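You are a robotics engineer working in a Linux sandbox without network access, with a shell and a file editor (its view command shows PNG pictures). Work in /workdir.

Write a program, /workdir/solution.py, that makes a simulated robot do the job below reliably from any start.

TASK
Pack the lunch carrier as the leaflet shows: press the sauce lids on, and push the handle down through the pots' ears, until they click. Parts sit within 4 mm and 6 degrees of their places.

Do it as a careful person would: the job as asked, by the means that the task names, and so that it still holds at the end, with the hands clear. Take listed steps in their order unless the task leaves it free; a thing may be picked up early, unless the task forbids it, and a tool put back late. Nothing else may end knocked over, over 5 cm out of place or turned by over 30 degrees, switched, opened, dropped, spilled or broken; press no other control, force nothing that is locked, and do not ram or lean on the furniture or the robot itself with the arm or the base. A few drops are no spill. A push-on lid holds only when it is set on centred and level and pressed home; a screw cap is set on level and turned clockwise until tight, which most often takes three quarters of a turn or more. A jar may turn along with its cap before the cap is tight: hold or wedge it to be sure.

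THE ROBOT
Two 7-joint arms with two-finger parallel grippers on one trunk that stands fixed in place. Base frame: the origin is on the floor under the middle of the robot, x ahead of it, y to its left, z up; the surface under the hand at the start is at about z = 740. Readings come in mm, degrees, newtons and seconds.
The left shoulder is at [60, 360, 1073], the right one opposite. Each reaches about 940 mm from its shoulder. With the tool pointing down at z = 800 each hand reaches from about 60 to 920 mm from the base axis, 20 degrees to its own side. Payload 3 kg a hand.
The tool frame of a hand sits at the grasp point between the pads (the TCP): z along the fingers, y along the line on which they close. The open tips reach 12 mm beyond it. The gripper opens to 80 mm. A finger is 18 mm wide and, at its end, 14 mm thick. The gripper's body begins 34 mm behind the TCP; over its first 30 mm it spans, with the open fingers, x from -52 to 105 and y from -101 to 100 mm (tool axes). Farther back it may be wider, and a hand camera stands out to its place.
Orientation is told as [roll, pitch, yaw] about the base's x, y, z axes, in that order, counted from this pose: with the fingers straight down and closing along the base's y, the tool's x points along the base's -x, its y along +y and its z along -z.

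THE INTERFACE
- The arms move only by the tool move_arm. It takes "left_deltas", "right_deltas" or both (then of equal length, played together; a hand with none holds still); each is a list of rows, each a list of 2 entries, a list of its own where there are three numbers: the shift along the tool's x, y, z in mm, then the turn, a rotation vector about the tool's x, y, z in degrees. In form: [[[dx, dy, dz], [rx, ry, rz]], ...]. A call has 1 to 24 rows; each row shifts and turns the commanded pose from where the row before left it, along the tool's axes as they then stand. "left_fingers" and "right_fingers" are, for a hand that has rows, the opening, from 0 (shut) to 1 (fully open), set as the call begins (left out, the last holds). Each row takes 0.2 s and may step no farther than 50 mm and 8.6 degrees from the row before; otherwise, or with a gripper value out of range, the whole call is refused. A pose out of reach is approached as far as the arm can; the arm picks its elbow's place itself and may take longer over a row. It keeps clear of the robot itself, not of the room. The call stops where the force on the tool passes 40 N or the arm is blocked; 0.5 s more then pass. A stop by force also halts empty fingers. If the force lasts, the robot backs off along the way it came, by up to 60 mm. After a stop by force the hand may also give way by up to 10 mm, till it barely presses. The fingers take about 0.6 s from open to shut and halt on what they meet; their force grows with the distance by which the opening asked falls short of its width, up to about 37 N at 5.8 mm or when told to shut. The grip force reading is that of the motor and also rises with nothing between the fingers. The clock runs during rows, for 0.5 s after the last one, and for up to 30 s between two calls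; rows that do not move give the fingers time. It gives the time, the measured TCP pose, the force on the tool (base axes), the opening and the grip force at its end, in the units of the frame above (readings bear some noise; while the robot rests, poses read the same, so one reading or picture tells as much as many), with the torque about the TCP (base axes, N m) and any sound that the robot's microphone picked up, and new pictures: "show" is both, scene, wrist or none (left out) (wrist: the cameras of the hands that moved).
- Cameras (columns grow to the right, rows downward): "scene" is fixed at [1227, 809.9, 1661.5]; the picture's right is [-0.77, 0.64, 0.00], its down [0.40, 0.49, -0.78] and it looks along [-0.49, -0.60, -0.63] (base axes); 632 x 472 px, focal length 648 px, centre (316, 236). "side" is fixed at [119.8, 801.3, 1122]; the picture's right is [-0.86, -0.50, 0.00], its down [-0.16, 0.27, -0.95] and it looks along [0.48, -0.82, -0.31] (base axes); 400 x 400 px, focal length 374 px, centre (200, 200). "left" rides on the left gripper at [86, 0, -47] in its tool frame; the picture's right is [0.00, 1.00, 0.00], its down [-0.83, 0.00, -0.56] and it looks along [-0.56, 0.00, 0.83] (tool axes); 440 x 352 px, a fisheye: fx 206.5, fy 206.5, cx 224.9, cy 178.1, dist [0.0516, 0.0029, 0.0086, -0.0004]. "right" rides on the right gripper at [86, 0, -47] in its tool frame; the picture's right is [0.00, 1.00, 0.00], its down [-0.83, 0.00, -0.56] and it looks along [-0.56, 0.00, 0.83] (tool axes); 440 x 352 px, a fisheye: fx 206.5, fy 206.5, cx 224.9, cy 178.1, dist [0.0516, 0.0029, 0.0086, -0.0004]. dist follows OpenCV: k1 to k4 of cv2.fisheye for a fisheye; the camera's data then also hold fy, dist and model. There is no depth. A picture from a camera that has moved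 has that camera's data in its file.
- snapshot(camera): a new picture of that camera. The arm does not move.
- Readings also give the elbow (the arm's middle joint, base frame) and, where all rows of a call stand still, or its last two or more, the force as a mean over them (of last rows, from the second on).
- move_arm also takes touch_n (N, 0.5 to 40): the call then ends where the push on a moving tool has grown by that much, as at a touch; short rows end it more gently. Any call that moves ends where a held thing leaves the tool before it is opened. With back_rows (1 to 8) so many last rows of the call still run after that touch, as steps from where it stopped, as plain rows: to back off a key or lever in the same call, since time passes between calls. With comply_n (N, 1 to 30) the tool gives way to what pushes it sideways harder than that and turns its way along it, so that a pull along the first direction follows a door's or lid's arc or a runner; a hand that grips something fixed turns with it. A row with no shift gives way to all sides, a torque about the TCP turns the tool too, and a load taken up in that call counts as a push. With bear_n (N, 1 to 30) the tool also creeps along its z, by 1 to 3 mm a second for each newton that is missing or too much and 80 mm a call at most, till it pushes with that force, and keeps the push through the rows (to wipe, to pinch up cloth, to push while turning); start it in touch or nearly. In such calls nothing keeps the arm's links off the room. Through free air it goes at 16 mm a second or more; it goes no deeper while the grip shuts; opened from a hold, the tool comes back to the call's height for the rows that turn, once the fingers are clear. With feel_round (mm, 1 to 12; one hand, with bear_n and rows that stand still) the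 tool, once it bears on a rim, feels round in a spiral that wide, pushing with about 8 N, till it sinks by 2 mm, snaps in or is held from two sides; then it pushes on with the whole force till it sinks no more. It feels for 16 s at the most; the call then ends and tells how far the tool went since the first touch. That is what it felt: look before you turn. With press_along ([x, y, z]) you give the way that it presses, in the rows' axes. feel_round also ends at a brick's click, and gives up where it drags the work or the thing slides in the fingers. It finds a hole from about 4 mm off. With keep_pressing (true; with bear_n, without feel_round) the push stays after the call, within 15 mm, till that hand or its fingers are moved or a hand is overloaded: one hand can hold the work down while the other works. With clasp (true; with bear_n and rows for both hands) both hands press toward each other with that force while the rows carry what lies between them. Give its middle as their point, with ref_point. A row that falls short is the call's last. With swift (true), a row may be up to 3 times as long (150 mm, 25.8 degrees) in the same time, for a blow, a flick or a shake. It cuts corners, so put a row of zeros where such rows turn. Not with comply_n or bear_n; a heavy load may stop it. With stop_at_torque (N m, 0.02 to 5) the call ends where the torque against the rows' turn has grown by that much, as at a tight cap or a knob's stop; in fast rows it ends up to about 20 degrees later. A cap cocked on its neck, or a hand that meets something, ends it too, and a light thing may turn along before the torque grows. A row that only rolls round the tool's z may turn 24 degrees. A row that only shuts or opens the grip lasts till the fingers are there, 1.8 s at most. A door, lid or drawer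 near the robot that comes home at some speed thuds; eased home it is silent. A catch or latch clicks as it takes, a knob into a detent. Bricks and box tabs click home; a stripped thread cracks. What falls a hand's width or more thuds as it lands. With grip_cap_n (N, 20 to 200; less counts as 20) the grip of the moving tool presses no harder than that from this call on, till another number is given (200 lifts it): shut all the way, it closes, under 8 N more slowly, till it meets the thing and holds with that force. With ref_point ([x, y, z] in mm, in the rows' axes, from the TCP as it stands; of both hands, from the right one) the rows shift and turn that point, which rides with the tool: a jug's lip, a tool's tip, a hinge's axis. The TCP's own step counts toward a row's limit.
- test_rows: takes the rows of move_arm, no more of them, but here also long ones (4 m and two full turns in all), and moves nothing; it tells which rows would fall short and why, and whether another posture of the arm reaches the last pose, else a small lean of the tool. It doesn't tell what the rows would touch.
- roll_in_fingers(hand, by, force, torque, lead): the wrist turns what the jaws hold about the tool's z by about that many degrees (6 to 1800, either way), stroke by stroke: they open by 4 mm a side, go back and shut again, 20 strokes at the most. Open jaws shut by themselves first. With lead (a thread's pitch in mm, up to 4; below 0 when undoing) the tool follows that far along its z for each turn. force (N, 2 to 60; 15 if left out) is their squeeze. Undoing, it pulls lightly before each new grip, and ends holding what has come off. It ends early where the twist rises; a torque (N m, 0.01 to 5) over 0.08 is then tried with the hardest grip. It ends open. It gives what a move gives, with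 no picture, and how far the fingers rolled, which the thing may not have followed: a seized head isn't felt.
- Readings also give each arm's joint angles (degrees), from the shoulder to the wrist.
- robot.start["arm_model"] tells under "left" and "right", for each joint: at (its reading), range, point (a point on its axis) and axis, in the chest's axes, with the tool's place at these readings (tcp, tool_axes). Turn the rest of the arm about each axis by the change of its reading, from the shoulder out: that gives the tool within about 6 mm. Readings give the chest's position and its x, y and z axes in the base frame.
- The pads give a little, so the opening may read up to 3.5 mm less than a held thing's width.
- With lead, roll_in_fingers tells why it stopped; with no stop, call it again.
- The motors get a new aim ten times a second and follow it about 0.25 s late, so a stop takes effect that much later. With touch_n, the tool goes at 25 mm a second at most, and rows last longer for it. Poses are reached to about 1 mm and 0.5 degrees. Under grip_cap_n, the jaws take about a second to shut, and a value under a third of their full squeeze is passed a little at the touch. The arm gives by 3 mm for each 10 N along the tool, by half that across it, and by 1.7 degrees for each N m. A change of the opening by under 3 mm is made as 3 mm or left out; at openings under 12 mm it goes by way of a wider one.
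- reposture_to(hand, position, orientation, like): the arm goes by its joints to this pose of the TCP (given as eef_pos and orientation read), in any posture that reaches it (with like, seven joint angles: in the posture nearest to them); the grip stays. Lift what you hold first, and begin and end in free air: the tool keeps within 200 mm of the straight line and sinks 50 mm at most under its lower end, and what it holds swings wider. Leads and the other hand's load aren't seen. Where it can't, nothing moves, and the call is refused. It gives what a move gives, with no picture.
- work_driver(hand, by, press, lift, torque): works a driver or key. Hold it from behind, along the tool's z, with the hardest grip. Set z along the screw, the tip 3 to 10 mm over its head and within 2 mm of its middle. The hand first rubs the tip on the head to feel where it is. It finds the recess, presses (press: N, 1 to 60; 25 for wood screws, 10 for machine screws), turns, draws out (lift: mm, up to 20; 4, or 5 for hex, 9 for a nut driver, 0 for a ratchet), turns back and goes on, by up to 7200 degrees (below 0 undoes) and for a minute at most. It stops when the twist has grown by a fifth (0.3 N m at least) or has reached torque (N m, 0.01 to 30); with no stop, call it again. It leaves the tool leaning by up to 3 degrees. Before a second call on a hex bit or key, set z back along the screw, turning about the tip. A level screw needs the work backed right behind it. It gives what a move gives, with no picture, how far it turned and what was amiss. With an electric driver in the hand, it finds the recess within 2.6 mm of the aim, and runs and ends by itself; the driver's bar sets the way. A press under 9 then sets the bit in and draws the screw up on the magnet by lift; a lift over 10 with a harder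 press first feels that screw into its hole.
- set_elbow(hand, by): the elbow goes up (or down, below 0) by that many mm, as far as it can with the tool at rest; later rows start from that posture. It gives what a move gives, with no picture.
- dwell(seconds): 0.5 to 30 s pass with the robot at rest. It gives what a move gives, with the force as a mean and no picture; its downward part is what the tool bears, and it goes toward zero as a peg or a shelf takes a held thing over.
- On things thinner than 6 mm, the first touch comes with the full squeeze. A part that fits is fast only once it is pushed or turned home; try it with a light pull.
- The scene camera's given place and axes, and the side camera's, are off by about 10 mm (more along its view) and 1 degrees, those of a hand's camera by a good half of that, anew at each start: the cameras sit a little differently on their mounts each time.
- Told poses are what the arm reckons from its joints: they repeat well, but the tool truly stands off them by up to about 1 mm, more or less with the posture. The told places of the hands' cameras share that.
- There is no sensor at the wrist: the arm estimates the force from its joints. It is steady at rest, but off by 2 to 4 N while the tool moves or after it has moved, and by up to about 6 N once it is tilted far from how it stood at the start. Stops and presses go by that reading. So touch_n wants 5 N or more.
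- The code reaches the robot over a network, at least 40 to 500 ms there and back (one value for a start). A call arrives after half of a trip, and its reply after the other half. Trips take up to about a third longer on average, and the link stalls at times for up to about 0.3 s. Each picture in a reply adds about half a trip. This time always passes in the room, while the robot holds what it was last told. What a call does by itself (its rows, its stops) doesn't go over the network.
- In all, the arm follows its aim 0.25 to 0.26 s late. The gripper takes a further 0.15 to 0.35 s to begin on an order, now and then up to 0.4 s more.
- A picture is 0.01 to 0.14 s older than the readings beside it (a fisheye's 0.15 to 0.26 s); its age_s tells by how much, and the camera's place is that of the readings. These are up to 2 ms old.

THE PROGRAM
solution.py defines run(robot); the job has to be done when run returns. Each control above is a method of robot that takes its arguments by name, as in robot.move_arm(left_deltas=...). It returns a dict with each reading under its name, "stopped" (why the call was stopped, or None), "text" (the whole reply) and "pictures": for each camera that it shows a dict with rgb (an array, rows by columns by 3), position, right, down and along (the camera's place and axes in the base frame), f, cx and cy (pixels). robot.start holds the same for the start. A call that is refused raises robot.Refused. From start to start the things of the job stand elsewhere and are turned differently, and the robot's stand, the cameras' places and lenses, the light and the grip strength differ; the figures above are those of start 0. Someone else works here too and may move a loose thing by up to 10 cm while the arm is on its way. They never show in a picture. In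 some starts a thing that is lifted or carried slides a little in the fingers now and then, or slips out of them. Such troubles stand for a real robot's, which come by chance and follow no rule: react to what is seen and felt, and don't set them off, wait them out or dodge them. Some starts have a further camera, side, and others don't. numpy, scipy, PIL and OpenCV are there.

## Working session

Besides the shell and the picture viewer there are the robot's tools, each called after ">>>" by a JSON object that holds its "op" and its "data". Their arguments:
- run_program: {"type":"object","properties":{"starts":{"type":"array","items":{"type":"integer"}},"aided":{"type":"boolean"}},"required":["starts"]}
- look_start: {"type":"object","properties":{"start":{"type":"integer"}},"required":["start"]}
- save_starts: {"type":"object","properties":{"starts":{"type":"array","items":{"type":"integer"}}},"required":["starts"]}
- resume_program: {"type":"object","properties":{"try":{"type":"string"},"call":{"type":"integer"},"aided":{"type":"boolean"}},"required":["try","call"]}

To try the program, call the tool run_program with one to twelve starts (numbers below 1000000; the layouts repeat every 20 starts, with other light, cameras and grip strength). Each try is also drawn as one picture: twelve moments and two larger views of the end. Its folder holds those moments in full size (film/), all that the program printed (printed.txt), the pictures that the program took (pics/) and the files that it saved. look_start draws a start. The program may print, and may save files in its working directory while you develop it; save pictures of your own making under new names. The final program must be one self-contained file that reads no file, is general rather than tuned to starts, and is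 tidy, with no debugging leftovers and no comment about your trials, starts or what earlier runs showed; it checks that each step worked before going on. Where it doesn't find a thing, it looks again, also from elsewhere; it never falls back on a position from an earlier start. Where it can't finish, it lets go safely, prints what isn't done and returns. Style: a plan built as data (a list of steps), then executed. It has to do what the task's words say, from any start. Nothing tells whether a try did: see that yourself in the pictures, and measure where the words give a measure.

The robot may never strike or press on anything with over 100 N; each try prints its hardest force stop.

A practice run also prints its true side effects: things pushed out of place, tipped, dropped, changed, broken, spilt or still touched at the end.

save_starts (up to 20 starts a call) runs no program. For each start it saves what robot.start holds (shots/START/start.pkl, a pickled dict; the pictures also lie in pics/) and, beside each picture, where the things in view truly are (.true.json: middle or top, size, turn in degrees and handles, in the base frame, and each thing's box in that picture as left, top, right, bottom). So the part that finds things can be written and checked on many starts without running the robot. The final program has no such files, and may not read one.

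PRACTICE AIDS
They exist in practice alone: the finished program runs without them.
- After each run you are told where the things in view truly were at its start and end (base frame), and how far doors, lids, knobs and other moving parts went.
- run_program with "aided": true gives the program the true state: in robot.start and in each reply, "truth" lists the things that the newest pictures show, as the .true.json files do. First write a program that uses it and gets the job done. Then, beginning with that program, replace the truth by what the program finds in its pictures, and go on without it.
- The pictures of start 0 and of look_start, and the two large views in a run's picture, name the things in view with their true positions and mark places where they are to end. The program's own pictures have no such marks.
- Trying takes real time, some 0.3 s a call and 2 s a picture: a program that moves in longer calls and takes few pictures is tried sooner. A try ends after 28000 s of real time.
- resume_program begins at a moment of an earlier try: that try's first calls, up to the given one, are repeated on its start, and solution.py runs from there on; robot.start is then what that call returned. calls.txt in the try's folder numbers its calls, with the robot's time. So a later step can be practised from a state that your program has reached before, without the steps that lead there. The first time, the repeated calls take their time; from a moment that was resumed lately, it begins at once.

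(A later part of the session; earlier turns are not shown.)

```bash
cd /workdir/dev; ls; ls src; wc -l src/*; cat mk.sh; wc -l ../solution.py
```

```text
base.py
cal1.py
cal2.py
cal3.py
camlib.py
col2.py
colstat.py
devlog.py
ds.py
exp1.py
exp2.py
exp3.py
exp4.py
exp5.py
exp6.py
hd1.py
hd2.py
leaf.py
lg.sh
m.py
meas1.py
mk.sh
mock.py
mont.py
mounts.pkl
off.py
old
p_fit.py
p_get.py
p_lib.py
p_map.py
p_show.py
p_sum.py
p_test.py
p_test2.py
p_test3.py
q.py
rec.py
rs.sh
seats.pkl
shp.py
shp2.py
shp3.py
src
src_015
src_017
src_022
src_023
src_025
src_026
src_027
stress.py
t1.py
t10.py
t11.py
t12.py
t13.py
t14.py
t2.py
t3.py
t4.py
t5.py
t6.py
t7.py
t8.py
t9.py
t_board.py
t_cand.py
t_cup.py
t_err.py
t_hold.py
t_leaf.py
t_plan.py
t_route.py
t_scene.py
t_y.py
x_402.py
x_b.py
x_bl.py
x_c.py
x_dc.py
x_dr.py
x_end.py
x_facet.py
x_fs.py
x_fs2.py
x_h.py
x_hd.py
x_hold.py
x_hue.py
x_iv.py
x_pt.py
x_pv.py
x_rad.py
x_sl.py
x_st.py
yaw1.py
10_geometry.py
20_view.py
30_things.py
40_scene.py
50_hand.py
60_job.py
  139 src/10_geometry.py
  238 src/20_view.py
  205 src/30_things.py
  235 src/40_scene.py
  186 src/50_hand.py
  529 src/60_job.py
 1532 total
#!/bin/bash
# mk.sh [extra files]: build solution.py
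cd /workdir/dev; cat src/*.py "$@" > /workdir/solution.py; python3 -m py_compile /workdir/solution.py
1638 ../solution.py
```

```bash
cd /workdir/dev; cat src/10_geometry.py src/20_view.py
```

```text
"""Packs the lunch carrier as its leaflet shows.

The hands' cameras are first calibrated on the pots' rims, and all parts are found by their colours
and outlines. PLAN, at the end of this file, lists the leaflet's steps. Each part is measured again
from near, carried, set on a freshly measured place and then checked by sight or by its click.
Lengths are in mm, angles in degrees.
"""

import copy
import itertools
from dataclasses import dataclass, replace

import cv2
import numpy as np
from scipy.ndimage import gaussian_filter1d
from scipy.optimize import linear_sum_assignment
from scipy.spatial.transform import Rotation

# ---------------------------------------------------------------- geometry

UP = np.array([0.0, 0.0, 1.0])
FINGERS_DOWN = np.diag([-1.0, 1.0, -1.0])


def vec(*values):
    return np.array(values, float)


def length(v):
    return np.linalg.norm(v, axis=-1)


def unit(v):
    return v / np.maximum(length(v), 1e-9)[..., None]


def heading(degrees):
    """Level unit vector(s) at this angle from the x axis."""
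    a = np.radians(degrees)
    return np.stack([np.cos(a), np.sin(a), np.zeros_like(a)], -1)


def bearing(v):
    return float(np.degrees(np.arctan2(v[1], v[0])))


def wrap(degrees, period=360.0):
    return (degrees + period / 2) % period - period / 2


def turn(rotation_vector):
    """Rotation matrix of a rotation vector given in degrees."""
    return Rotation.from_rotvec(np.array(rotation_vector, float), degrees=True).as_matrix()


def turn_of(matrix):
    return Rotation.from_matrix(matrix).as_rotvec(degrees=True)


def globe(longitude, latitude):
    """Unit vectors at these angles."""
    return heading(longitude) * np.cos(np.radians(latitude))[:, None] + UP * np.sin(np.radians(latitude))[:, None]


def angle_between(a, b):
    return float(np.degrees(np.arccos(np.clip(unit(a) @ unit(b), -1, 1))))


def swing(a, b):
    """The least rotation that takes direction a to direction b."""
    return turn(unit(np.cross(a, b)) * angle_between(a, b))


def attitude(yaw=0.0, pitch=0.0, roll=0.0):
    """Tool axes for an orientation as the robot tells it."""
    return Rotation.from_euler("xyz", [roll, pitch, yaw], degrees=True).as_matrix() @ FINGERS_DOWN


def apart(a, b):
    """Distance between two places as seen from above."""
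    return float(np.hypot(a[0] - b[0], a[1] - b[1]))


class Pose:
    """A place with three axes; `pose @ x` carries a pose or points out of its frame."""

    def __init__(self, place=(0, 0, 0), axes=np.eye(3)):
        self.place, self.axes = np.array(place, float), axes

    def __matmul__(self, other):
        if isinstance(other, Pose):
            return Pose(self @ other.place, self.axes @ other.axes)
        return other @ self.axes.T + self.place

    @property
    def inverse(self):
        return Pose(-self.place @ self.axes, self.axes.T)

    @property
    def axis(self):
        return self.axes[:, 2]

    @property
    def tilt(self):
        return angle_between(self.axis, UP)

    @property
    def yaw(self):
        return bearing(self.axes[:, 0])

    def shifted(self, shift):
        return Pose(self.place + shift, self.axes)

    def at_height(self, z):
        return Pose((*self.place[:2], z), self.axes)

    def turned(self, degrees):
        """Turned about its own axis."""
        return Pose(self.place, self.axes @ turn(UP * degrees))

    def nudged(self, change):
        """Shifted and turned in its own frame by six numbers."""
        return self @ Pose(change[:3], turn(change[3:6]))


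def upright(place, yaw=0.0):
    return Pose(place, turn(UP * yaw))


def solve(misfits, start, spread, scale):
    """Robust least squares; each unknown is expected within its `spread` of zero."""
    x, loose = start.copy(), np.flatnonzero(spread)
    for _ in range(5):
        now = misfits(x)
        slopes = np.stack([(misfits(x + 0.01 * step) - now) / 0.01 for step in np.eye(len(x))[loose]], 1)
        weighted = slopes.T * 0.5 / (1 + (now / scale) ** 2)
        firmness = 1 / spread[loose] ** 2
        x[loose] -= np.linalg.solve(weighted @ slopes + np.diag(firmness), weighted @ now + firmness * x[loose])
    return x


# ---------------------------------------------------------------- pictures

class Lens:
    """One hand's camera: its true seat, its colour balance and the shift that makes it agree with the hand."""

    WOOD = vec(140, 104, 69)

    def __init__(self):
        self.seat, self.shift = np.zeros(6), np.zeros(3)
        self.gain = np.ones(3, np.float32)

    def balance(self, views):
        rgb = np.concatenate([view.rgb[:240].reshape(-1, 3) for view in views]) + 1
        r, g, b = rgb.T
        wood = (g > 0.5 * r) & (g < 0.9 * r) & (b > 0.3 * g) & (b < 0.72 * g) & (r > 45)
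        if wood.sum() > 2000:
            self.gain = (self.WOOD / np.median(rgb[wood], 0)).astype(np.float32)


class View:
    """One picture of a hand's fisheye camera, with the hand's pose at that moment."""

    def __init__(self, picture, hand_pose, gap, lens):
        self.hand_pose, self.gap, self.lens = hand_pose, gap, lens
        self.rgb = cv2.GaussianBlur(picture["rgb"].astype(np.float32), (0, 0), 0.7)
        u, _, vt = np.linalg.svd(np.stack([picture[key] for key in ("right", "down", "along")], 1))
        self.told = Pose(picture["position"], u @ vt)
        self.focal = vec(picture["f"], picture["fy"])
        self.centre = vec(picture["cx"], picture["cy"])
        self.bend = np.append(np.array(picture["dist"], float)[::-1], 1.0)
        self.covered = np.zeros(self.rgb.shape[:2], np.uint8)
        self.reseat()

    def reseat(self):
        self.camera = self.told.nudged(self.lens.seat).shifted(self.lens.shift)

    def at(self, hand_pose):
        """The same view with the hand elsewhere; at Pose() places count in the tool's frame."""
        view = copy.copy(self)
        view.camera, view.hand_pose = hand_pose @ self.hand_pose.inverse @ self.camera, hand_pose
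        return view

    def behind(self, blocks):
        """The same view, without the parts of the picture that these blocks cover."""
        view = copy.copy(self)
        view.covered = np.zeros_like(self.covered)
        for block in blocks:
            cv2.fillConvexPoly(view.covered, cv2.convexHull(self.project(block.points).astype(np.int32)), 1)
        view.covered = cv2.dilate(view.covered, np.ones((9, 9)))
        return view

    def project(self, points):
        q = (points - self.camera.place) @ self.camera.axes
        off = np.hypot(q[..., 0], q[..., 1])
        angle = np.arctan2(off, q[..., 2])
        bent = angle * np.polyval(self.bend, np.minimum(angle, 1.4) ** 2)
        return self.centre + self.focal * q[..., :2] * (bent / np.maximum(off, 1e-9))[..., None]

    def sees(self, points, margin=2.0):
        """Which points are in the picture and not behind the hand's own fingers or body."""
        uv = self.project(points)
        seen = (uv > 2).all(-1) & (uv < vec(*self.rgb.shape[1::-1]) - 3).all(-1)
        column, row = np.moveaxis((uv * seen[..., None]).astype(int), -1, 0)
        seen &= (length(uv - self.centre) < 1.08 * self.focal[0]) & (self.covered[row, column] == 0)
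        to_tool = self.hand_pose.inverse
        eye, q = to_tool @ self.camera.place, to_tool @ points
        for x in (21.0, 9.0, 0.0, -9.0):
            part = (eye[0] - x) / np.maximum(eye[0] - q[..., 0], 1e-6)
            y, z = (eye[k] + part * (q[..., k] - eye[k]) for k in (1, 2))
            out = np.abs(y) - self.gap / 2
            finger = (z < 12 + margin) & (out > -margin) & (out < 18 - 0.35 * z + margin)
            seen &= ~((z < margin - 32 if x > 10 else finger) & (part < 1))
        return seen

    def clarity(self, points):
        """About 1 for a place seen from straight above at 300 mm; less from afar or aslant."""
        ray = self.camera.place - points
        return 300 * ray[..., 2] ** 2 / length(ray) ** 3

    def pixels(self, uv):
        """White-balanced colours at these picture places."""
        flat = uv.reshape(-1, uv.shape[-2], 2).astype(np.float32)
        rgb = cv2.remap(self.rgb, flat, None, cv2.INTER_LINEAR, borderMode=cv2.BORDER_REPLICATE)
        return rgb.reshape(uv.shape[:-1] + (3,)) * self.lens.gain + 1.0

    def colours(self, points):
        return self.pixels(self.project(points))


def darkness(rgb):
    return -0.5 * np.log(rgb.mean(-1) + 10)


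def hue(rgb):
    """Two numbers that tell a colour whatever the light's strength."""
    logs = np.log(rgb + 3)
    return logs[..., 1:] - logs[..., :2]


def like(colour):
    return lambda rgb: -length(hue(rgb) - colour)


def redness(low, high, sign=1):
    return lambda rgb: sign * 2 * np.clip(-hue(rgb)[..., 0], low, high)


def yellowness(rgb):
    return 0.5 * np.log(np.maximum(rgb[..., 1] - rgb[..., 2], 0) + 15)


def greyness(rgb):
    return -2 * np.clip(length(hue(rgb)), 0.12, 0.4)


def tint(colour, *tolerance):
    """A test of colours that gives 1 for this hue and 0 for others."""
    return lambda rgb: np.exp(-length((hue(rgb) - colour) / vec(*tolerance)) ** 4)


def black(rgb):
    return np.clip((75 - rgb.max(-1)) / 20, 0, 1) * (length(hue(rgb)) < 0.25)


# ---------------------------------------------------------------- outlines

class Sweep:
    """One side of the outline of a convex section drawn along a line or round an axis.

    `feature` maps colours to a value that falls on leaving the section; with None any
    change of colour counts as its edge.
    """

    def __init__(self, corners, along, side, feature, radial=None):
        self.corners, self.along, self.side = corners, along, side
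        self.feature, self.radial = feature, radial

    def silhouette(self, eye):
        """The outline's points as seen from `eye`, and the way out of the section at each."""
        points = self.corners.mean(1)
        for _ in range(2):
            out = unit(np.cross(points - eye, self.along))
            if self.radial is not None:
                out *= np.sign((out * self.radial).sum(-1))[:, None]
            out *= self.side
            farthest = np.einsum("nkc,nc->nk", self.corners, out).argmax(1)
            points = self.corners[np.arange(len(out)), farthest]
        return points, out


def ring(section, side, feature, count=60):
    """Outer (1) or inner (-1) outline of a section of (radius, height) corners."""
    radial, (radius, height) = heading(np.arange(count) * 360.0 / count), vec(*section).T
    corners = radial[:, None] * radius[:, None] + UP * height[:, None]
    return Sweep(corners, np.cross(UP, radial), side, feature, radial)


def oval(radius, height, wide, tall):
    return [(radius + wide * x, height + tall * z) for x, z, _ in heading(np.arange(0, 360, 7.5))]


def bar(start, end, corners, feature, count=24):
    """Both long outlines of a straight bar whose section has these corners."""
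    spine = np.linspace(start, end, count)
    along = np.tile(unit(spine[-1] - spine[0]), (count, 1))
    return [Sweep(spine[:, None] + vec(*corners), along, side, feature) for side in (1, -1)]


class Edges:
    """The edges that one view shows within `reach` pixels of a sweep's outline."""

    def __init__(self, view, sweep, pose, reach):
        self.view, self.sweep = view, sweep
        self.points, out = sweep.silhouette(pose.inverse @ view.camera.place)
        uv = view.project(pose @ self.points)
        along = unit(view.project(pose @ (self.points + 0.3 * sweep.along)) - uv)
        self.normal = along[:, ::-1] * vec(1, -1)
        self.normal *= np.sign(((view.project(pose @ (self.points + 0.3 * out)) - uv) * self.normal).sum(-1))[:, None]
        steps = np.arange(-reach - 3, reach + 3.1, 0.5)
        line = uv[:, None] + steps[:, None] * self.normal[:, None]
        rgb = sum(view.pixels(line + k * along[:, None]) for k in (-1, 0, 1)) / 3
        change, steps, rows = rgb[:, :-4] - rgb[:, 4:], steps[2:-2], np.arange(len(uv))
        if sweep.feature:
            fall = sweep.feature(rgb[:, :-4]) - sweep.feature(rgb[:, 4:])
        else:
            fall = 0.5 * length(change) / (rgb[:, 2:-2].mean(-1) + 30)
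        best = 4 + (fall * (1 - 0.5 * (steps / (reach + 1)) ** 2))[:, 4:-4].argmax(1)
        near = best[:, None] + np.arange(-4, 5)
        slope = np.einsum("nkc,nc->nk", change[rows[:, None], near], change[rows, best])
        weight = np.maximum(slope - 0.6 * slope.max(1, keepdims=True), 1e-9)
        self.found = uv + ((weight * steps[near]).sum(1) / weight.sum(1))[:, None] * self.normal
        self.visible = view.sees(pose @ self.points)
        self.good = self.visible & (fall[rows, best] > 0.05)

    def misfit(self, pose):
        """Pixels by which the outline, at this pose, lies outside the edges found."""
        return ((self.view.project(pose @ self.points) - self.found) * self.normal).sum(-1)[self.good]


def agreement(edges, pose):
    """The share of the visible outline that lies on an edge."""
    hits = sum(np.exp(-(e.misfit(pose) / 1.5) ** 2).sum() for e in edges)
    return hits / max(sum(e.visible.sum() for e in edges), 20)


def fit(outline, guess, views, spread, reaches=(12, 7, 4, 2.5, 2)):
    """Moves a pose till the outline lies on the pictures' edges; gives it and its agreement."""
    change = np.zeros(6)
    for reach in reaches:
        edges = [Edges(view, sweep, guess.nudged(change), reach) for view in views for sweep in outline]

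        def misfits(x):
            pose = guess.nudged(x)
            return np.concatenate([e.misfit(pose) for e in edges])

        change = solve(misfits, change, vec(*spread), max(0.6, reach / 5))
    pose = guess.nudged(change)
    return pose, agreement(edges, pose)


def ridge(start, end, count):
    """Points along a thin bright edge, each with the direction across it."""
    points = np.linspace(start, end, count)
    return np.stack([points, np.tile(unit(np.cross(points[-1] - points[0], UP)), (count, 1))], 1)


def fit_yaw(ridges, pose, views, within):
    """Turns a pose about its axis till its ridges lie on bright lines."""
    yaws = np.arange(-within, within + 0.1, 0.25)
    across = np.stack([ridges[:, 0] + step * ridges[:, 1] for step in (-2.6, 0, 2.6)])
    points = pose @ np.einsum("yij,snj->syni", turn(UP * yaws[:, None]), across)
    contrast = np.zeros(len(yaws))
    for view in views:
        left, middle, right = darkness(view.colours(points))
        contrast += (np.clip((left + right) / 2 - middle, -0.1, 0.1) * view.sees(points[1])).mean(1)
    return pose.turned(yaws[gaussian_filter1d(contrast, 3).argmax()])
```

```bash
cd /workdir/dev; cat src/30_things.py src/40_scene.py
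```

```text
# ---------------------------------------------------------------- the carrier's parts

TABLE, BOARD = 740.0, 748.0
SURE = 0.45     # the agreement from which a fitted outline is believed


@dataclass
class Block:
    """A solid under a flat top: a box with rounded corners or, with `wall`, only its wall."""

    top: Pose
    half: tuple = (0.0, 0.0)
    radius: float = 0.0
    wall: float = 0.0
    depth: float = np.inf

    @property
    def points(self):
        ways = heading(np.arange(7.5, 360, 15) if self.radius else np.arange(45, 360, 90))
        rim = np.sign(ways) * (*self.half, 0) + self.radius * ways
        depths = np.linspace(0, self.depth, 2 + int(self.depth // 40))
        return self.top @ np.concatenate([rim - depth * UP for depth in depths])

    def beside(self, points):
        out = np.abs((self.top.inverse @ points)[..., :2]) - self.half
        return length(np.maximum(out, 0)) + np.minimum(out.max(-1), 0) - self.radius

    def distance(self, points):
        beside, above = self.beside(points), (points - self.top.place) @ self.top.axis
        if self.wall:
            beside = np.abs(beside) - self.wall / 2
        return np.maximum(beside, np.maximum(above, -self.depth - above))


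def disc(radius, height, x=0.0, wall=0.0):
    return Block(Pose((x, 0, height)), radius=radius, wall=wall, depth=height)


def box(x, half_x, half_y, height, depth=None):
    return Block(Pose((x, 0, height)), (half_x, half_y), depth=depth or height)


def pinches(height, leans, offset):
    """Leaning tool poses across a round thing, off its middle, that keep clear of a pot's wall."""
    return [Pose((offset * way, 0, height), attitude(0, lean * way)) for lean in leans for way in (1, -1)]


@dataclass
class Patch:
    """An area of one colour by which something is spotted from above."""

    test: object
    height: float = 0.0
    radius: float = 0.0
    half: tuple = (0.0, 0.0)
    yaws: tuple = (0,)


@dataclass(eq=False)
class Kind:
    """How one kind of part looks and is held. Lengths are in its own frame, z up from its underside."""

    name: str
    count: int
    radius: float           # of a circle round all of it
    foot: float             # radius of the face it stands on
    patch: Patch
    outline: list
    blocks: list
    grips: list             # tool poses that hold it
    width: float            # what the fingers read when they hold it
    margin: float = 11.0    # how much wider they open to take it
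    squeeze: float = 20.0
    drop: float = 0.0       # how far over its place it is let go, where the fingers can't go deeper
    play: tuple = (4, 4, 4, 6, 6, 0)    # how far its pose may be off from where it is expected
    near: float = 2.5       # how near to its place it is brought
    slack: float = 3.0      # how far it may stay short of its place as it is lowered
    sure: float = SURE      # the agreement from which it is believed where it wasn't expected
    askew: float = np.inf   # the tilt from which it is laid flat and gripped anew before it is set on
    perches: tuple = (4.5, 14, 23, 32)  # how high over the carrier's top part it lies if it has fallen there
    crown: tuple = ()       # further outlines, which show only away from the board
    round: bool = True      # if not, only a half turn leaves it looking the same
    ridges: np.ndarray = None
    wall: object = None     # colour test of its outer wall

    def turnings(self, pose):
        return [pose.turned(degrees) for degrees in range(0, 360, 15 if self.round else 180)]

    def aligned(self, pose, other):
        """`pose`, turned as near to `other` as leaves the part looking the same."""
        yaw = (pose.inverse @ other).yaw
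        return pose.turned(yaw if self.round else yaw - wrap(yaw, 180))

    def blocks_at(self, pose):
        return [replace(block, top=pose @ block.top) for block in self.blocks]


WOOD = tint((-0.27, -0.35), 0.13, 0.22)
GREY = tint((0.0, 0.0), 0.12, 0.14)
TABLE_TOP = tint((0.19, 0.15), 0.1, 0.12)
BOARD_PATCH = Patch(lambda rgb: WOOD(rgb) - TABLE_TOP(rgb), half=(160, 430), yaws=range(-6, 7))
LEAFLET_PATCH = Patch(lambda rgb: GREY(rgb) - TABLE_TOP(rgb), half=(25, 220), yaws=range(-24, 25, 2))

POTATO = Kind(
    "potato", 4, radius=19.5, foot=0, patch=Patch(tint((-0.42, 0.16), 0.22, 0.25), 20, 17),
    outline=[ring(oval(0, 16.2, 19.2, 17.5), 1, like((-0.42, 0.16)), 36)],
    blocks=[disc(19.5, 33)], grips=pinches(24.5, (7, 14, 25), 5), width=37.3, drop=10,
    play=(4, 4, 4, 0, 0, 0), sure=0.6)

# A potato is flat underneath. Its tan marks show how it lies: longitude, latitude, size and strength of each.
MARKS = vec((261, 79, 6, 0.21), (346, 69, 9, 0.19), (112, 48, 6, 0.23), (233, 42, 7, 0.25), (246, 30, 9, 0.29),
            (66, 13, 8, 0.40), (198, -9, 9, 0.31), (284, -9, 11, 0.42), (84, -17, 10, 0.42), (238, -18, 7, 0.27),
            (8, -23, 8, 0.39), (101, -32, 7, 0.25), (322, -35, 13, 0.36), (74, -40, 8, 0.36), (353, -41, 8, 0.39),
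            (293, -46, 12, 0.28), (145, -54, 7, 0.31), (274, -72, 8, 0.39))
CORE = Pose(16.4 * UP)
ROLLING_GRIPS = [CORE @ Pose(axes=attitude(yaw, lean)) @ Pose(-8 * UP)
                 for yaw in range(0, 360, 15) for lean in (-25, -12, 0, 14, 28, 40)]

CORN = Kind(
    "corn slice", 4, radius=19, foot=18, patch=Patch(tint((-0.11, -0.31), 0.1, 0.2), 20, 17),
    outline=[ring([(18.55, 3), (18.55, 24)], 1, None, 36)], crown=[ring([(18.55, 24.5)], 1, yellowness, 36)],
    blocks=[disc(19, 26)], grips=pinches(27, (7, 14, 25), 5), width=35.6, drop=7.5, sure=0.55)

CUP = Kind(
    "sauce cup", 2, radius=23, foot=19, patch=Patch(tint((-1.1, -0.2), 0.42, 0.4), 20, 19),
    outline=[ring([(19.9, 1), (23.1, 28.6)], 1, None, 36),
             ring([(21, 23.7), (21.4, 28.4)], -1, redness(0.2, 0.7, -1), 36)],
    blocks=[disc(23, 28)], grips=pinches(30, (5, 10, 20), 4.5), width=44.8)

SAUCE_LID = Kind(
    "sauce lid", 2, radius=25.5, foot=25, patch=Patch(tint((-0.68, -0.75), 0.24, 0.72), 8, 24),
    outline=[ring([(25.5, 0.7), (25.5, 9.2)], 1, redness(0.2, 0.52), 36)],
    blocks=[disc(25.5, 9)], grips=[Pose(12.8 * UP, attitude())], width=49.4, drop=2.5, near=3, sure=0.55, askew=3)

EARS = np.concatenate(
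    [ridge((x * 77.5, -9, 46), (x * 77.5, 9, 46), 10) for x in (1, -1)]
    + [ridge((x * 69, y, 46), (x * 76, y, 46), 5) for x in (1, -1) for y in (11.2, -11.2)])
DIVIDERS = np.concatenate([ridge(10 * way + 22 * UP, 56 * way + 22 * UP, 10) for way in heading(vec(0, 90, 180, 270))])
RINGS = np.array([(24.2 * way + vec(x, 0, 12.5), way) for x in (30, -30) for way in heading(np.arange(0, 360, 18))])
STOREY = 45.0

RED_LID = Kind(
    "red lid", 1, radius=66, foot=62, patch=Patch(tint((-1.05, -0.05), 0.4, 0.25), 8, 60),
    outline=[ring([(61, 10.2)], 1, redness(0.2, 0.8)),
             ring([(11.4, 11.3), (11.7, 31)], 1, redness(0.2, 0.8, -1), 24)],
    blocks=[disc(66, 11), disc(12.5, 31)], grips=[Pose(26 * UP, attitude())], width=23.8, squeeze=200, near=1.8,
    perches=(STOREY, STOREY + 5))


def pot(name, wall, ridges, fittings):
    """A pot, ears along its x. It is held by the middle of one of its wall's 16 flats, which squares it."""
    return Kind(
        name, 1, radius=80, foot=58, patch=Patch(GREY, 44, 62),
        outline=[ring(oval(64.6, 47.6, 1.6, 2.45), side, darkness) for side in (1, -1)],
        blocks=[disc(64.3, 50, wall=3.6), disc(64, 4.5), box(72, 7, 12.5, 46), box(-72, 7, 12.5, 46), *fittings],
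        grips=[Pose(64 * heading(at) + 42 * UP, attitude(at + way))
               for at in np.arange(33.75, 150, 22.5) for way in (90, -90)],
        width=2.2, margin=20, squeeze=200, play=(4, 4, 3, 3, 3, 0), near=1.6, round=False,
        perches=(STOREY, STOREY + 5), ridges=np.concatenate([EARS, ridges]), wall=wall)


QUARTERED = [box(0, 63, 1.5, 22), box(0, 1.5, 63, 22)]
BLUE_POT = pot("blue pot", tint((0.25, 0.5), 0.35, 0.35), DIVIDERS, QUARTERED)
YELLOW_POT = pot("yellow pot", tint((-0.3, -1.3), 0.25, 0.6), DIVIDERS, QUARTERED)
GREEN_POT = pot("green pot", tint((0.5, -0.5), 0.5, 0.45), RINGS, [disc(24.2, 12.5, x, 2.5) for x in (30, -30)])

# The handle's frame sits in the middle of its bar, x along the bar, the legs reaching down its z.
LYING = np.array([[0.0, 0.0, 1.0], [1.0, 0.0, 0.0], [0.0, 1.0, 0.0]])
LEG = [(x, y, 0) for x in (-1.5, 1.5) for y in (-7.8, 7.8)]
HANDLE = Kind(
    "handle", 1, radius=80, foot=0, patch=Patch(black, 8, half=(7, 39), yaws=range(0, 180, 10)),
    outline=[*bar((72.5, 0, -8), (72.5, 0, -155), LEG, greyness), *bar((-72.5, 0, -8), (-72.5, 0, -155), LEG, greyness),
             *bar((-36, 0, 0), (36, 0, 0), [(0, y, z) for y in (-6.6, 6.6) for z in (-7.6, 7.6)], darkness, 14)],
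    blocks=[box(0, 74, 8, 2, 4), box(0, 40, 8, 8, 16), box(72.5, 1.5, 8, 2, 175), box(-72.5, 1.5, 8, 2, 175)],
    grips=[Pose((x, 8.5, -22), LYING.T @ attitude(0, 35)) for x in (72.5, -72.5)],
    width=2.4, margin=19, squeeze=200, play=(3, 4, 4, 4, 1.5, 1.5), slack=12, perches=(64,), round=False)

POTS = (BLUE_POT, YELLOW_POT, GREEN_POT)
TIERS = (*POTS, RED_LID)
CONTENTS = (POTATO, CORN, CUP, SAUCE_LID)
KINDS = (*TIERS, HANDLE, *CONTENTS)


@dataclass(eq=False)
class Thing:
    kind: Kind
    pose: Pose
    packed: bool = False    # it is in or on the carrier
    done: bool = False      # and was found to be in its place
    top = UP                # the way a potato's top points; its pose is always taken as level

    @property
    def blocks(self):
        return self.kind.blocks_at(self.pose)

    @property
    def rolled(self):
        return angle_between(self.top, UP) > 15

    @property
    def opening(self):
        """In a pot there is less room for the fingers."""
        return self.kind.width + self.kind.margin - 5 * self.packed


# ---------------------------------------------------------------- finding things

class Chart:
    """Several views, laid over each other on level planes round a place."""

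    CELL = 3.0

    def __init__(self, views, middle=(660, -150), half=(300, 720)):
        x, y = (np.arange(m - h, m + h, self.CELL) for m, h in zip(middle, half))
        self.grid = np.stack([*np.meshgrid(x, y, indexing="ij"), np.zeros((len(x), len(y)))], -1)
        self.views, self.planes = views, {}
        self.area = Block(Pose((*middle[:2], 0)), half)

    def share(self, test, z):
        """How well each cell at height z passes a colour test; clear views count most."""
        if z not in self.planes:
            points = self.grid + z * UP
            weights = [view.sees(points) * view.clarity(points) ** 4 for view in self.views]
            self.planes[z] = [view.colours(points) for view in self.views], weights / (sum(weights) + 1e-4)
        return sum(test(rgb) * weight for rgb, weight in zip(*self.planes[z])).astype(np.float32)

    def spots(self, patch, floor=BOARD, hidden=()):
        """Level poses at which the chart shows a patch, the likeliest first; none under `hidden`."""
        share, reach = self.share(patch.test, floor + patch.height), patch.radius + length(vec(*patch.half))
        steps = np.arange(-((reach + 24) // self.CELL), (reach + 24) // self.CELL + 1) * self.CELL
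        cells, scores = np.stack(np.broadcast_arrays(steps[:, None], steps, 0.0), -1), []
        for yaw in patch.yaws:
            out = Block(upright((0, 0, 0), yaw), patch.half, patch.radius).beside(cells)
            inside, around = (out > -24) & (out < 0), (out > patch.radius / 6) & (out < 21)
            scores.append(cv2.filter2D(share, -1, inside / inside.sum() - around / around.sum(),
                                       borderType=cv2.BORDER_CONSTANT))
        scores = np.array(scores)
        for block in hidden:
            scores[:, block.distance(self.grid + (floor + 2) * UP) < 0] = 0
        while scores.max() > 0.28:
            k, i, j = np.unravel_index(scores.argmax(), scores.shape)
            scores[:, length(self.grid - self.grid[i, j]) < 1.7 * reach] = 0
            yield upright(self.grid[i, j] + floor * UP, patch.yaws[k])


def clearest(views, place):
    """Those views that show a place best."""
    clear = {view: view.clarity(place) * (1 if view.sees(place, margin=6) else 0.1) for view in views}
    return [view for view in sorted(clear, key=clear.get)[-4:] if clear[view] >= 0.55 * max(clear.values())]


def in_view(kind, pose, views):
    """The share of a part that at least one of the views shows."""
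    points = pose @ np.concatenate([sweep.corners.mean(1) for sweep in kind.outline])
    return np.any([view.sees(points) for view in views], 0).mean()


def measure(kind, guess, views, spread, yaw_within=5):
    """Fits a part to the views; gives its pose and their agreement with it."""
    pose, agreed = fit(kind.outline, guess, views, spread)
    if yaw_within and kind.ridges is not None:
        pose = fit_yaw(kind.ridges, pose, views, yaw_within)
    return pose, agreed


def potato_top(pose, views):
    """The way a potato's top points: straight up, unless its marks match much better another way."""
    ways = globe(137.5 * np.arange(700), np.degrees(np.arcsin(np.linspace(1, -0.999, 700))))
    longitude, latitude, size, strength = MARKS.T
    skins = np.stack([np.exp((ways @ globe(longitude + yaw, latitude).T - 1) / np.radians(size) ** 2) @ strength
                      for yaw in range(0, 360, 5)], 1)
    lies = np.array([swing(UP, way).T for way in ways])
    points, tan, weight = (pose @ CORE).place + ways * (19.2, 19.2, 17) @ lies, 0, 1e-9
    for view in views:
        facing = (unit(view.camera.place - points) * (ways @ lies)).sum(-1)
        seen = np.clip(facing - 0.35, 0, 0.35) * view.sees(points) / length(view.camera.place - pose.place)
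        tan, weight = tan - seen * hue(view.colours(points))[..., 1], weight + seen
    tan, weight = tan / weight, weight / weight.sum(1, keepdims=True)
    tan -= (weight * tan).sum(1, keepdims=True)
    spread = (weight * tan ** 2).sum(1, keepdims=True) * (weight @ skins ** 2 - (weight @ skins) ** 2)
    match = ((weight * tan) @ skins / np.sqrt(spread + 1e-9)).max(1)
    return ways[match.argmax()] if match.max() > max(0.75, match[:4].max() + 0.1) else UP


def wall_share(kind, place, views):
    """How much of a pot's outer wall, where the views face it, has the colour of this kind."""
    outward = heading(np.arange(0, 360, 6))
    points, seen = place + 65 * outward + 22 * UP, [np.zeros(5)]
    for view in views:
        faced = view.sees(points) & ((unit(view.camera.place - points) * outward).sum(-1) > 0.3)
        seen.append(kind.wall(view.colours(points))[faced])
    return np.concatenate(seen).mean()


def rough_pots(views):
    """Where the pots stand, roughly, by a camera whose seat is not yet known."""
    fits = [fit(BLUE_POT.outline, spot, clearest(views, spot.place), (15, 15, 25, 0, 0, 0), (16, 10, 6, 4))
            for spot in itertools.islice(Chart(views).spots(BLUE_POT.patch), 8)]
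    return [pose.at_height(BOARD) for pose, agreed in sorted(fits, key=lambda f: -f[1])[:len(POTS)] if agreed > 0.3]


def calibrate(lens, views):
    """Finds how a camera truly sits on its hand, from the pots' rims seen from many sides."""
    pots = rough_pots(views)
    change = np.zeros(6 + 2 * len(pots))

    def apply(x):
        lens.seat = x[:6]
        for view in views:
            view.reseat()
        return [pose.shifted((*shift, 0)) for pose, shift in zip(pots, x[6:].reshape(-1, 2))]

    def misfits(x):
        return np.concatenate([e.misfit(pose) for group, pose in zip(edges, apply(x)) for e in group])

    if not pots:
        return False
    for reach in (16, 10, 6, 4, 3, 2):
        edges = [[Edges(view, sweep, pose, reach) for view in views for sweep in BLUE_POT.outline]
                 for pose in apply(change)]
        change = solve(misfits, change, np.repeat((10, 1, 20), (3, 3, len(change) - 6)), max(0.5, reach / 5))
    return max(agreement(group, pose) for group, pose in zip(edges, apply(change))) > SURE


class Scene:
    """What is known of the work place: the board, the leaflet and every part seen so far."""

    def __init__(self, board, leaflet_foot):
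        self.board = Block(board, BOARD_PATCH.half)
        self.leaflet = Block(leaflet_foot @ Pose((-25, 0, 0), turn((0, -55, 0))) @ Pose((150, 0, 0)), (160, 230))
        self.things = []

    def all(self, kind):
        return [thing for thing in self.things if thing.kind is kind]

    @property
    def top(self):
        """The pot or lid that is uppermost on the carrier."""
        return max((t for t in self.things if t.packed and t.kind in TIERS), key=lambda t: t.pose.place[2])

    def blocks(self, but=None):
        """All that a hand must keep off; fingertips may come close to the board and the table."""
        ground = [replace(self.board, top=self.board.top.shifted(-3 * UP)), Block(Pose((0, 0, TABLE - 3)), (3e3, 3e3))]
        return [*ground, self.leaflet, *(block for thing in self.things if thing is not but for block in thing.blocks)]

    def rests(self, kind, spot):
        """The ways in which a part may lie at a spot, each with how far its pose may be off."""
        if kind is HANDLE:
            spot = spot.at_height(BOARD + 8)
            return [(spot.turned(side) @ Pose(axes=LYING), (10, 0, 10, 0, 5, 0)) for side in (0, 180)]
        out, steps = self.board.beside(spot.place), 4 * np.eye(3)
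        rests = [(spot.at_height(z), (8, 8, 0.5, 0.3, 0.3, 0))
                 for z, possible in ((BOARD, out < 8), (TABLE, out > kind.foot - 8)) if possible]
        if kind.foot and -20 < out < kind.foot + 8:
            outward = unit(self.board.beside(spot.place + steps) - self.board.beside(spot.place - steps))
            tilt = np.arctan2(BOARD - TABLE, kind.foot + max(out - 0.3 * kind.patch.height, -3))
            place = spot.at_height(TABLE).place + np.sin(tilt) * (kind.foot * UP - kind.patch.height * outward)
            rests.append((Pose(place, turn(np.cross(UP, outward) * np.degrees(tilt))), (8, 8, 2, 6, 6, 0)))
        return rests

    def examine(self, kind, spot, views):
        """The best fit of a part that lies at a spot on the board or the table; a level one is favoured."""
        fits = [measure(kind, guess, views, spread, 90 if kind.wall else 0) for guess, spread in self.rests(kind, spot)]
        return max(fits, key=lambda f: f[1] - 0.04 * (abs(wrap(f[0].tilt, 90)) > 0.5))

    def sightings(self, kind, chart, clarity):
        """The poses of the loose parts of a kind that a chart shows with some clarity, the surest first."""
        covers = [t for t in self.things if t.kind in TIERS and t.kind is not kind and (t.packed or not kind.wall)]
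        hidden = [self.leaflet] + [Block(thing.pose.shifted(50 * UP), radius=66) for thing in covers]
        fits = [self.examine(kind, spot, clearest(chart.views, spot.place))
                for spot in itertools.islice(chart.spots(kind.patch, hidden=hidden), kind.count + 3)
                if not kind.wall or wall_share(kind, spot.place, chart.views) > 0.15
                or any(apart(spot.place, thing.pose.place) < 15 for thing in self.all(kind))]
        poses = []
        for pose, agreed in sorted(fits, key=lambda f: -f[1]):
            new = all(apart(pose.place, other.place) > kind.radius for other in poses)
            real = agreed > kind.sure and self.leaflet.distance(pose.place) > 0
            clear = max(view.clarity(pose.place) for view in chart.views) > clarity
            if new and real and clear and in_view(kind, pose, chart.views) > 0.5:
                poses.append(pose)
        return poses

    def notice(self, chart, clarity=0.2):
        """Brings the loose parts in and near a chart up to date; gives those that it shows."""
        seen = []
        for kind in KINDS:
            loose = [t for t in self.all(kind) if not t.packed and chart.area.beside(t.pose.place) < 100]
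            unknown = kind.count - len(self.all(kind))
            poses = self.sightings(kind, chart, clarity)[:len(loose) + unknown] if loose or unknown else []
            loose += [Thing(kind, Pose()) for _ in range(len(poses) - len(loose))]
            gaps = np.array([[apart(pose.place, thing.pose.place) ** 0.5 for thing in loose] for pose in poses])
            for i, j in zip(*linear_sum_assignment(gaps.reshape(len(poses), len(loose)))):
                loose[j].pose = poses[i]
                seen.append(loose[j])
            self.things += [thing for thing in seen if thing not in self.things]
        return seen

    def strays(self, kind, views):
        """The parts that lie in or on the carrier's top without having been found in their places."""
        top = self.top.pose.place
        done = [Block(thing.pose.shifted(50 * UP), radius=kind.radius) for thing in self.all(kind) if thing.done]
        for spot in Chart(views, top, (120, 120)).spots(kind.patch, top[2] + np.mean(kind.perches), done):
            fits = [fit(kind.outline + list(kind.crown), spot.turned(90).at_height(top[2] + z), views, kind.play)
                    for z in kind.perches]
            pose, agreed = max(fits, key=lambda f: f[1])
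            if agreed > SURE and apart(pose.place, top) < 60:
                yield Thing(kind, fit_yaw(kind.ridges, pose, views, 90) if kind.wall else pose, packed=True)

    def shift_carrier(self, change):
        for thing in self.things:
            if thing.packed:
                thing.pose = change @ thing.pose

    def follow_carrier(self, views, turning=True):
        """Measures the carrier by its top, looking round if it has moved; tells if it was found."""
        top, floor = self.top, self.top.pose.place[2]
        others = [Block(t.pose.shifted(200 * UP), radius=50) for t in self.things if t.kind.wall and not t.packed]
        spots = Chart(views, top.pose.place, (160, 160)).spots(top.kind.patch, floor, others)
        for guess in itertools.chain([top.pose], itertools.islice(spots, 3)):
            pose, agreed = fit(top.kind.outline, guess, clearest(views, guess.place), (8, 8, 0, 0, 0, 0))
            if agreed > SURE:
                within = turning * (4 if apart(pose.place, top.pose.place) < 3 else 90)
                self.shift_carrier(Pose(pose.at_height(floor).place - top.pose.place))
                pot = top if top.kind.wall else self.all(GREEN_POT)[0]
                level = upright(pot.pose.place, pot.pose.yaw)
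                turned = fit_yaw(pot.kind.ridges if pot is top else EARS, level, views, within)
                self.shift_carrier(turned @ level.inverse)
                return True
        return False

    def free_places(self, thing):
        """Poses on the board at which a part can be set down, with room all round."""
        if thing.kind is HANDLE:
            return [thing.pose]
        xs, ys = (np.arange(-half, half, 25) for half in vec(*self.board.half) - thing.kind.foot - 15)
        places = self.board.top @ vec(*itertools.product(xs, ys, [0]))
        room = np.min([block.distance(places + 4 * UP) for block in self.blocks(thing)[2:]], 0) - thing.kind.radius
        return [Pose(place) for place in places[room > min(45, room.max() - 10)]]
```

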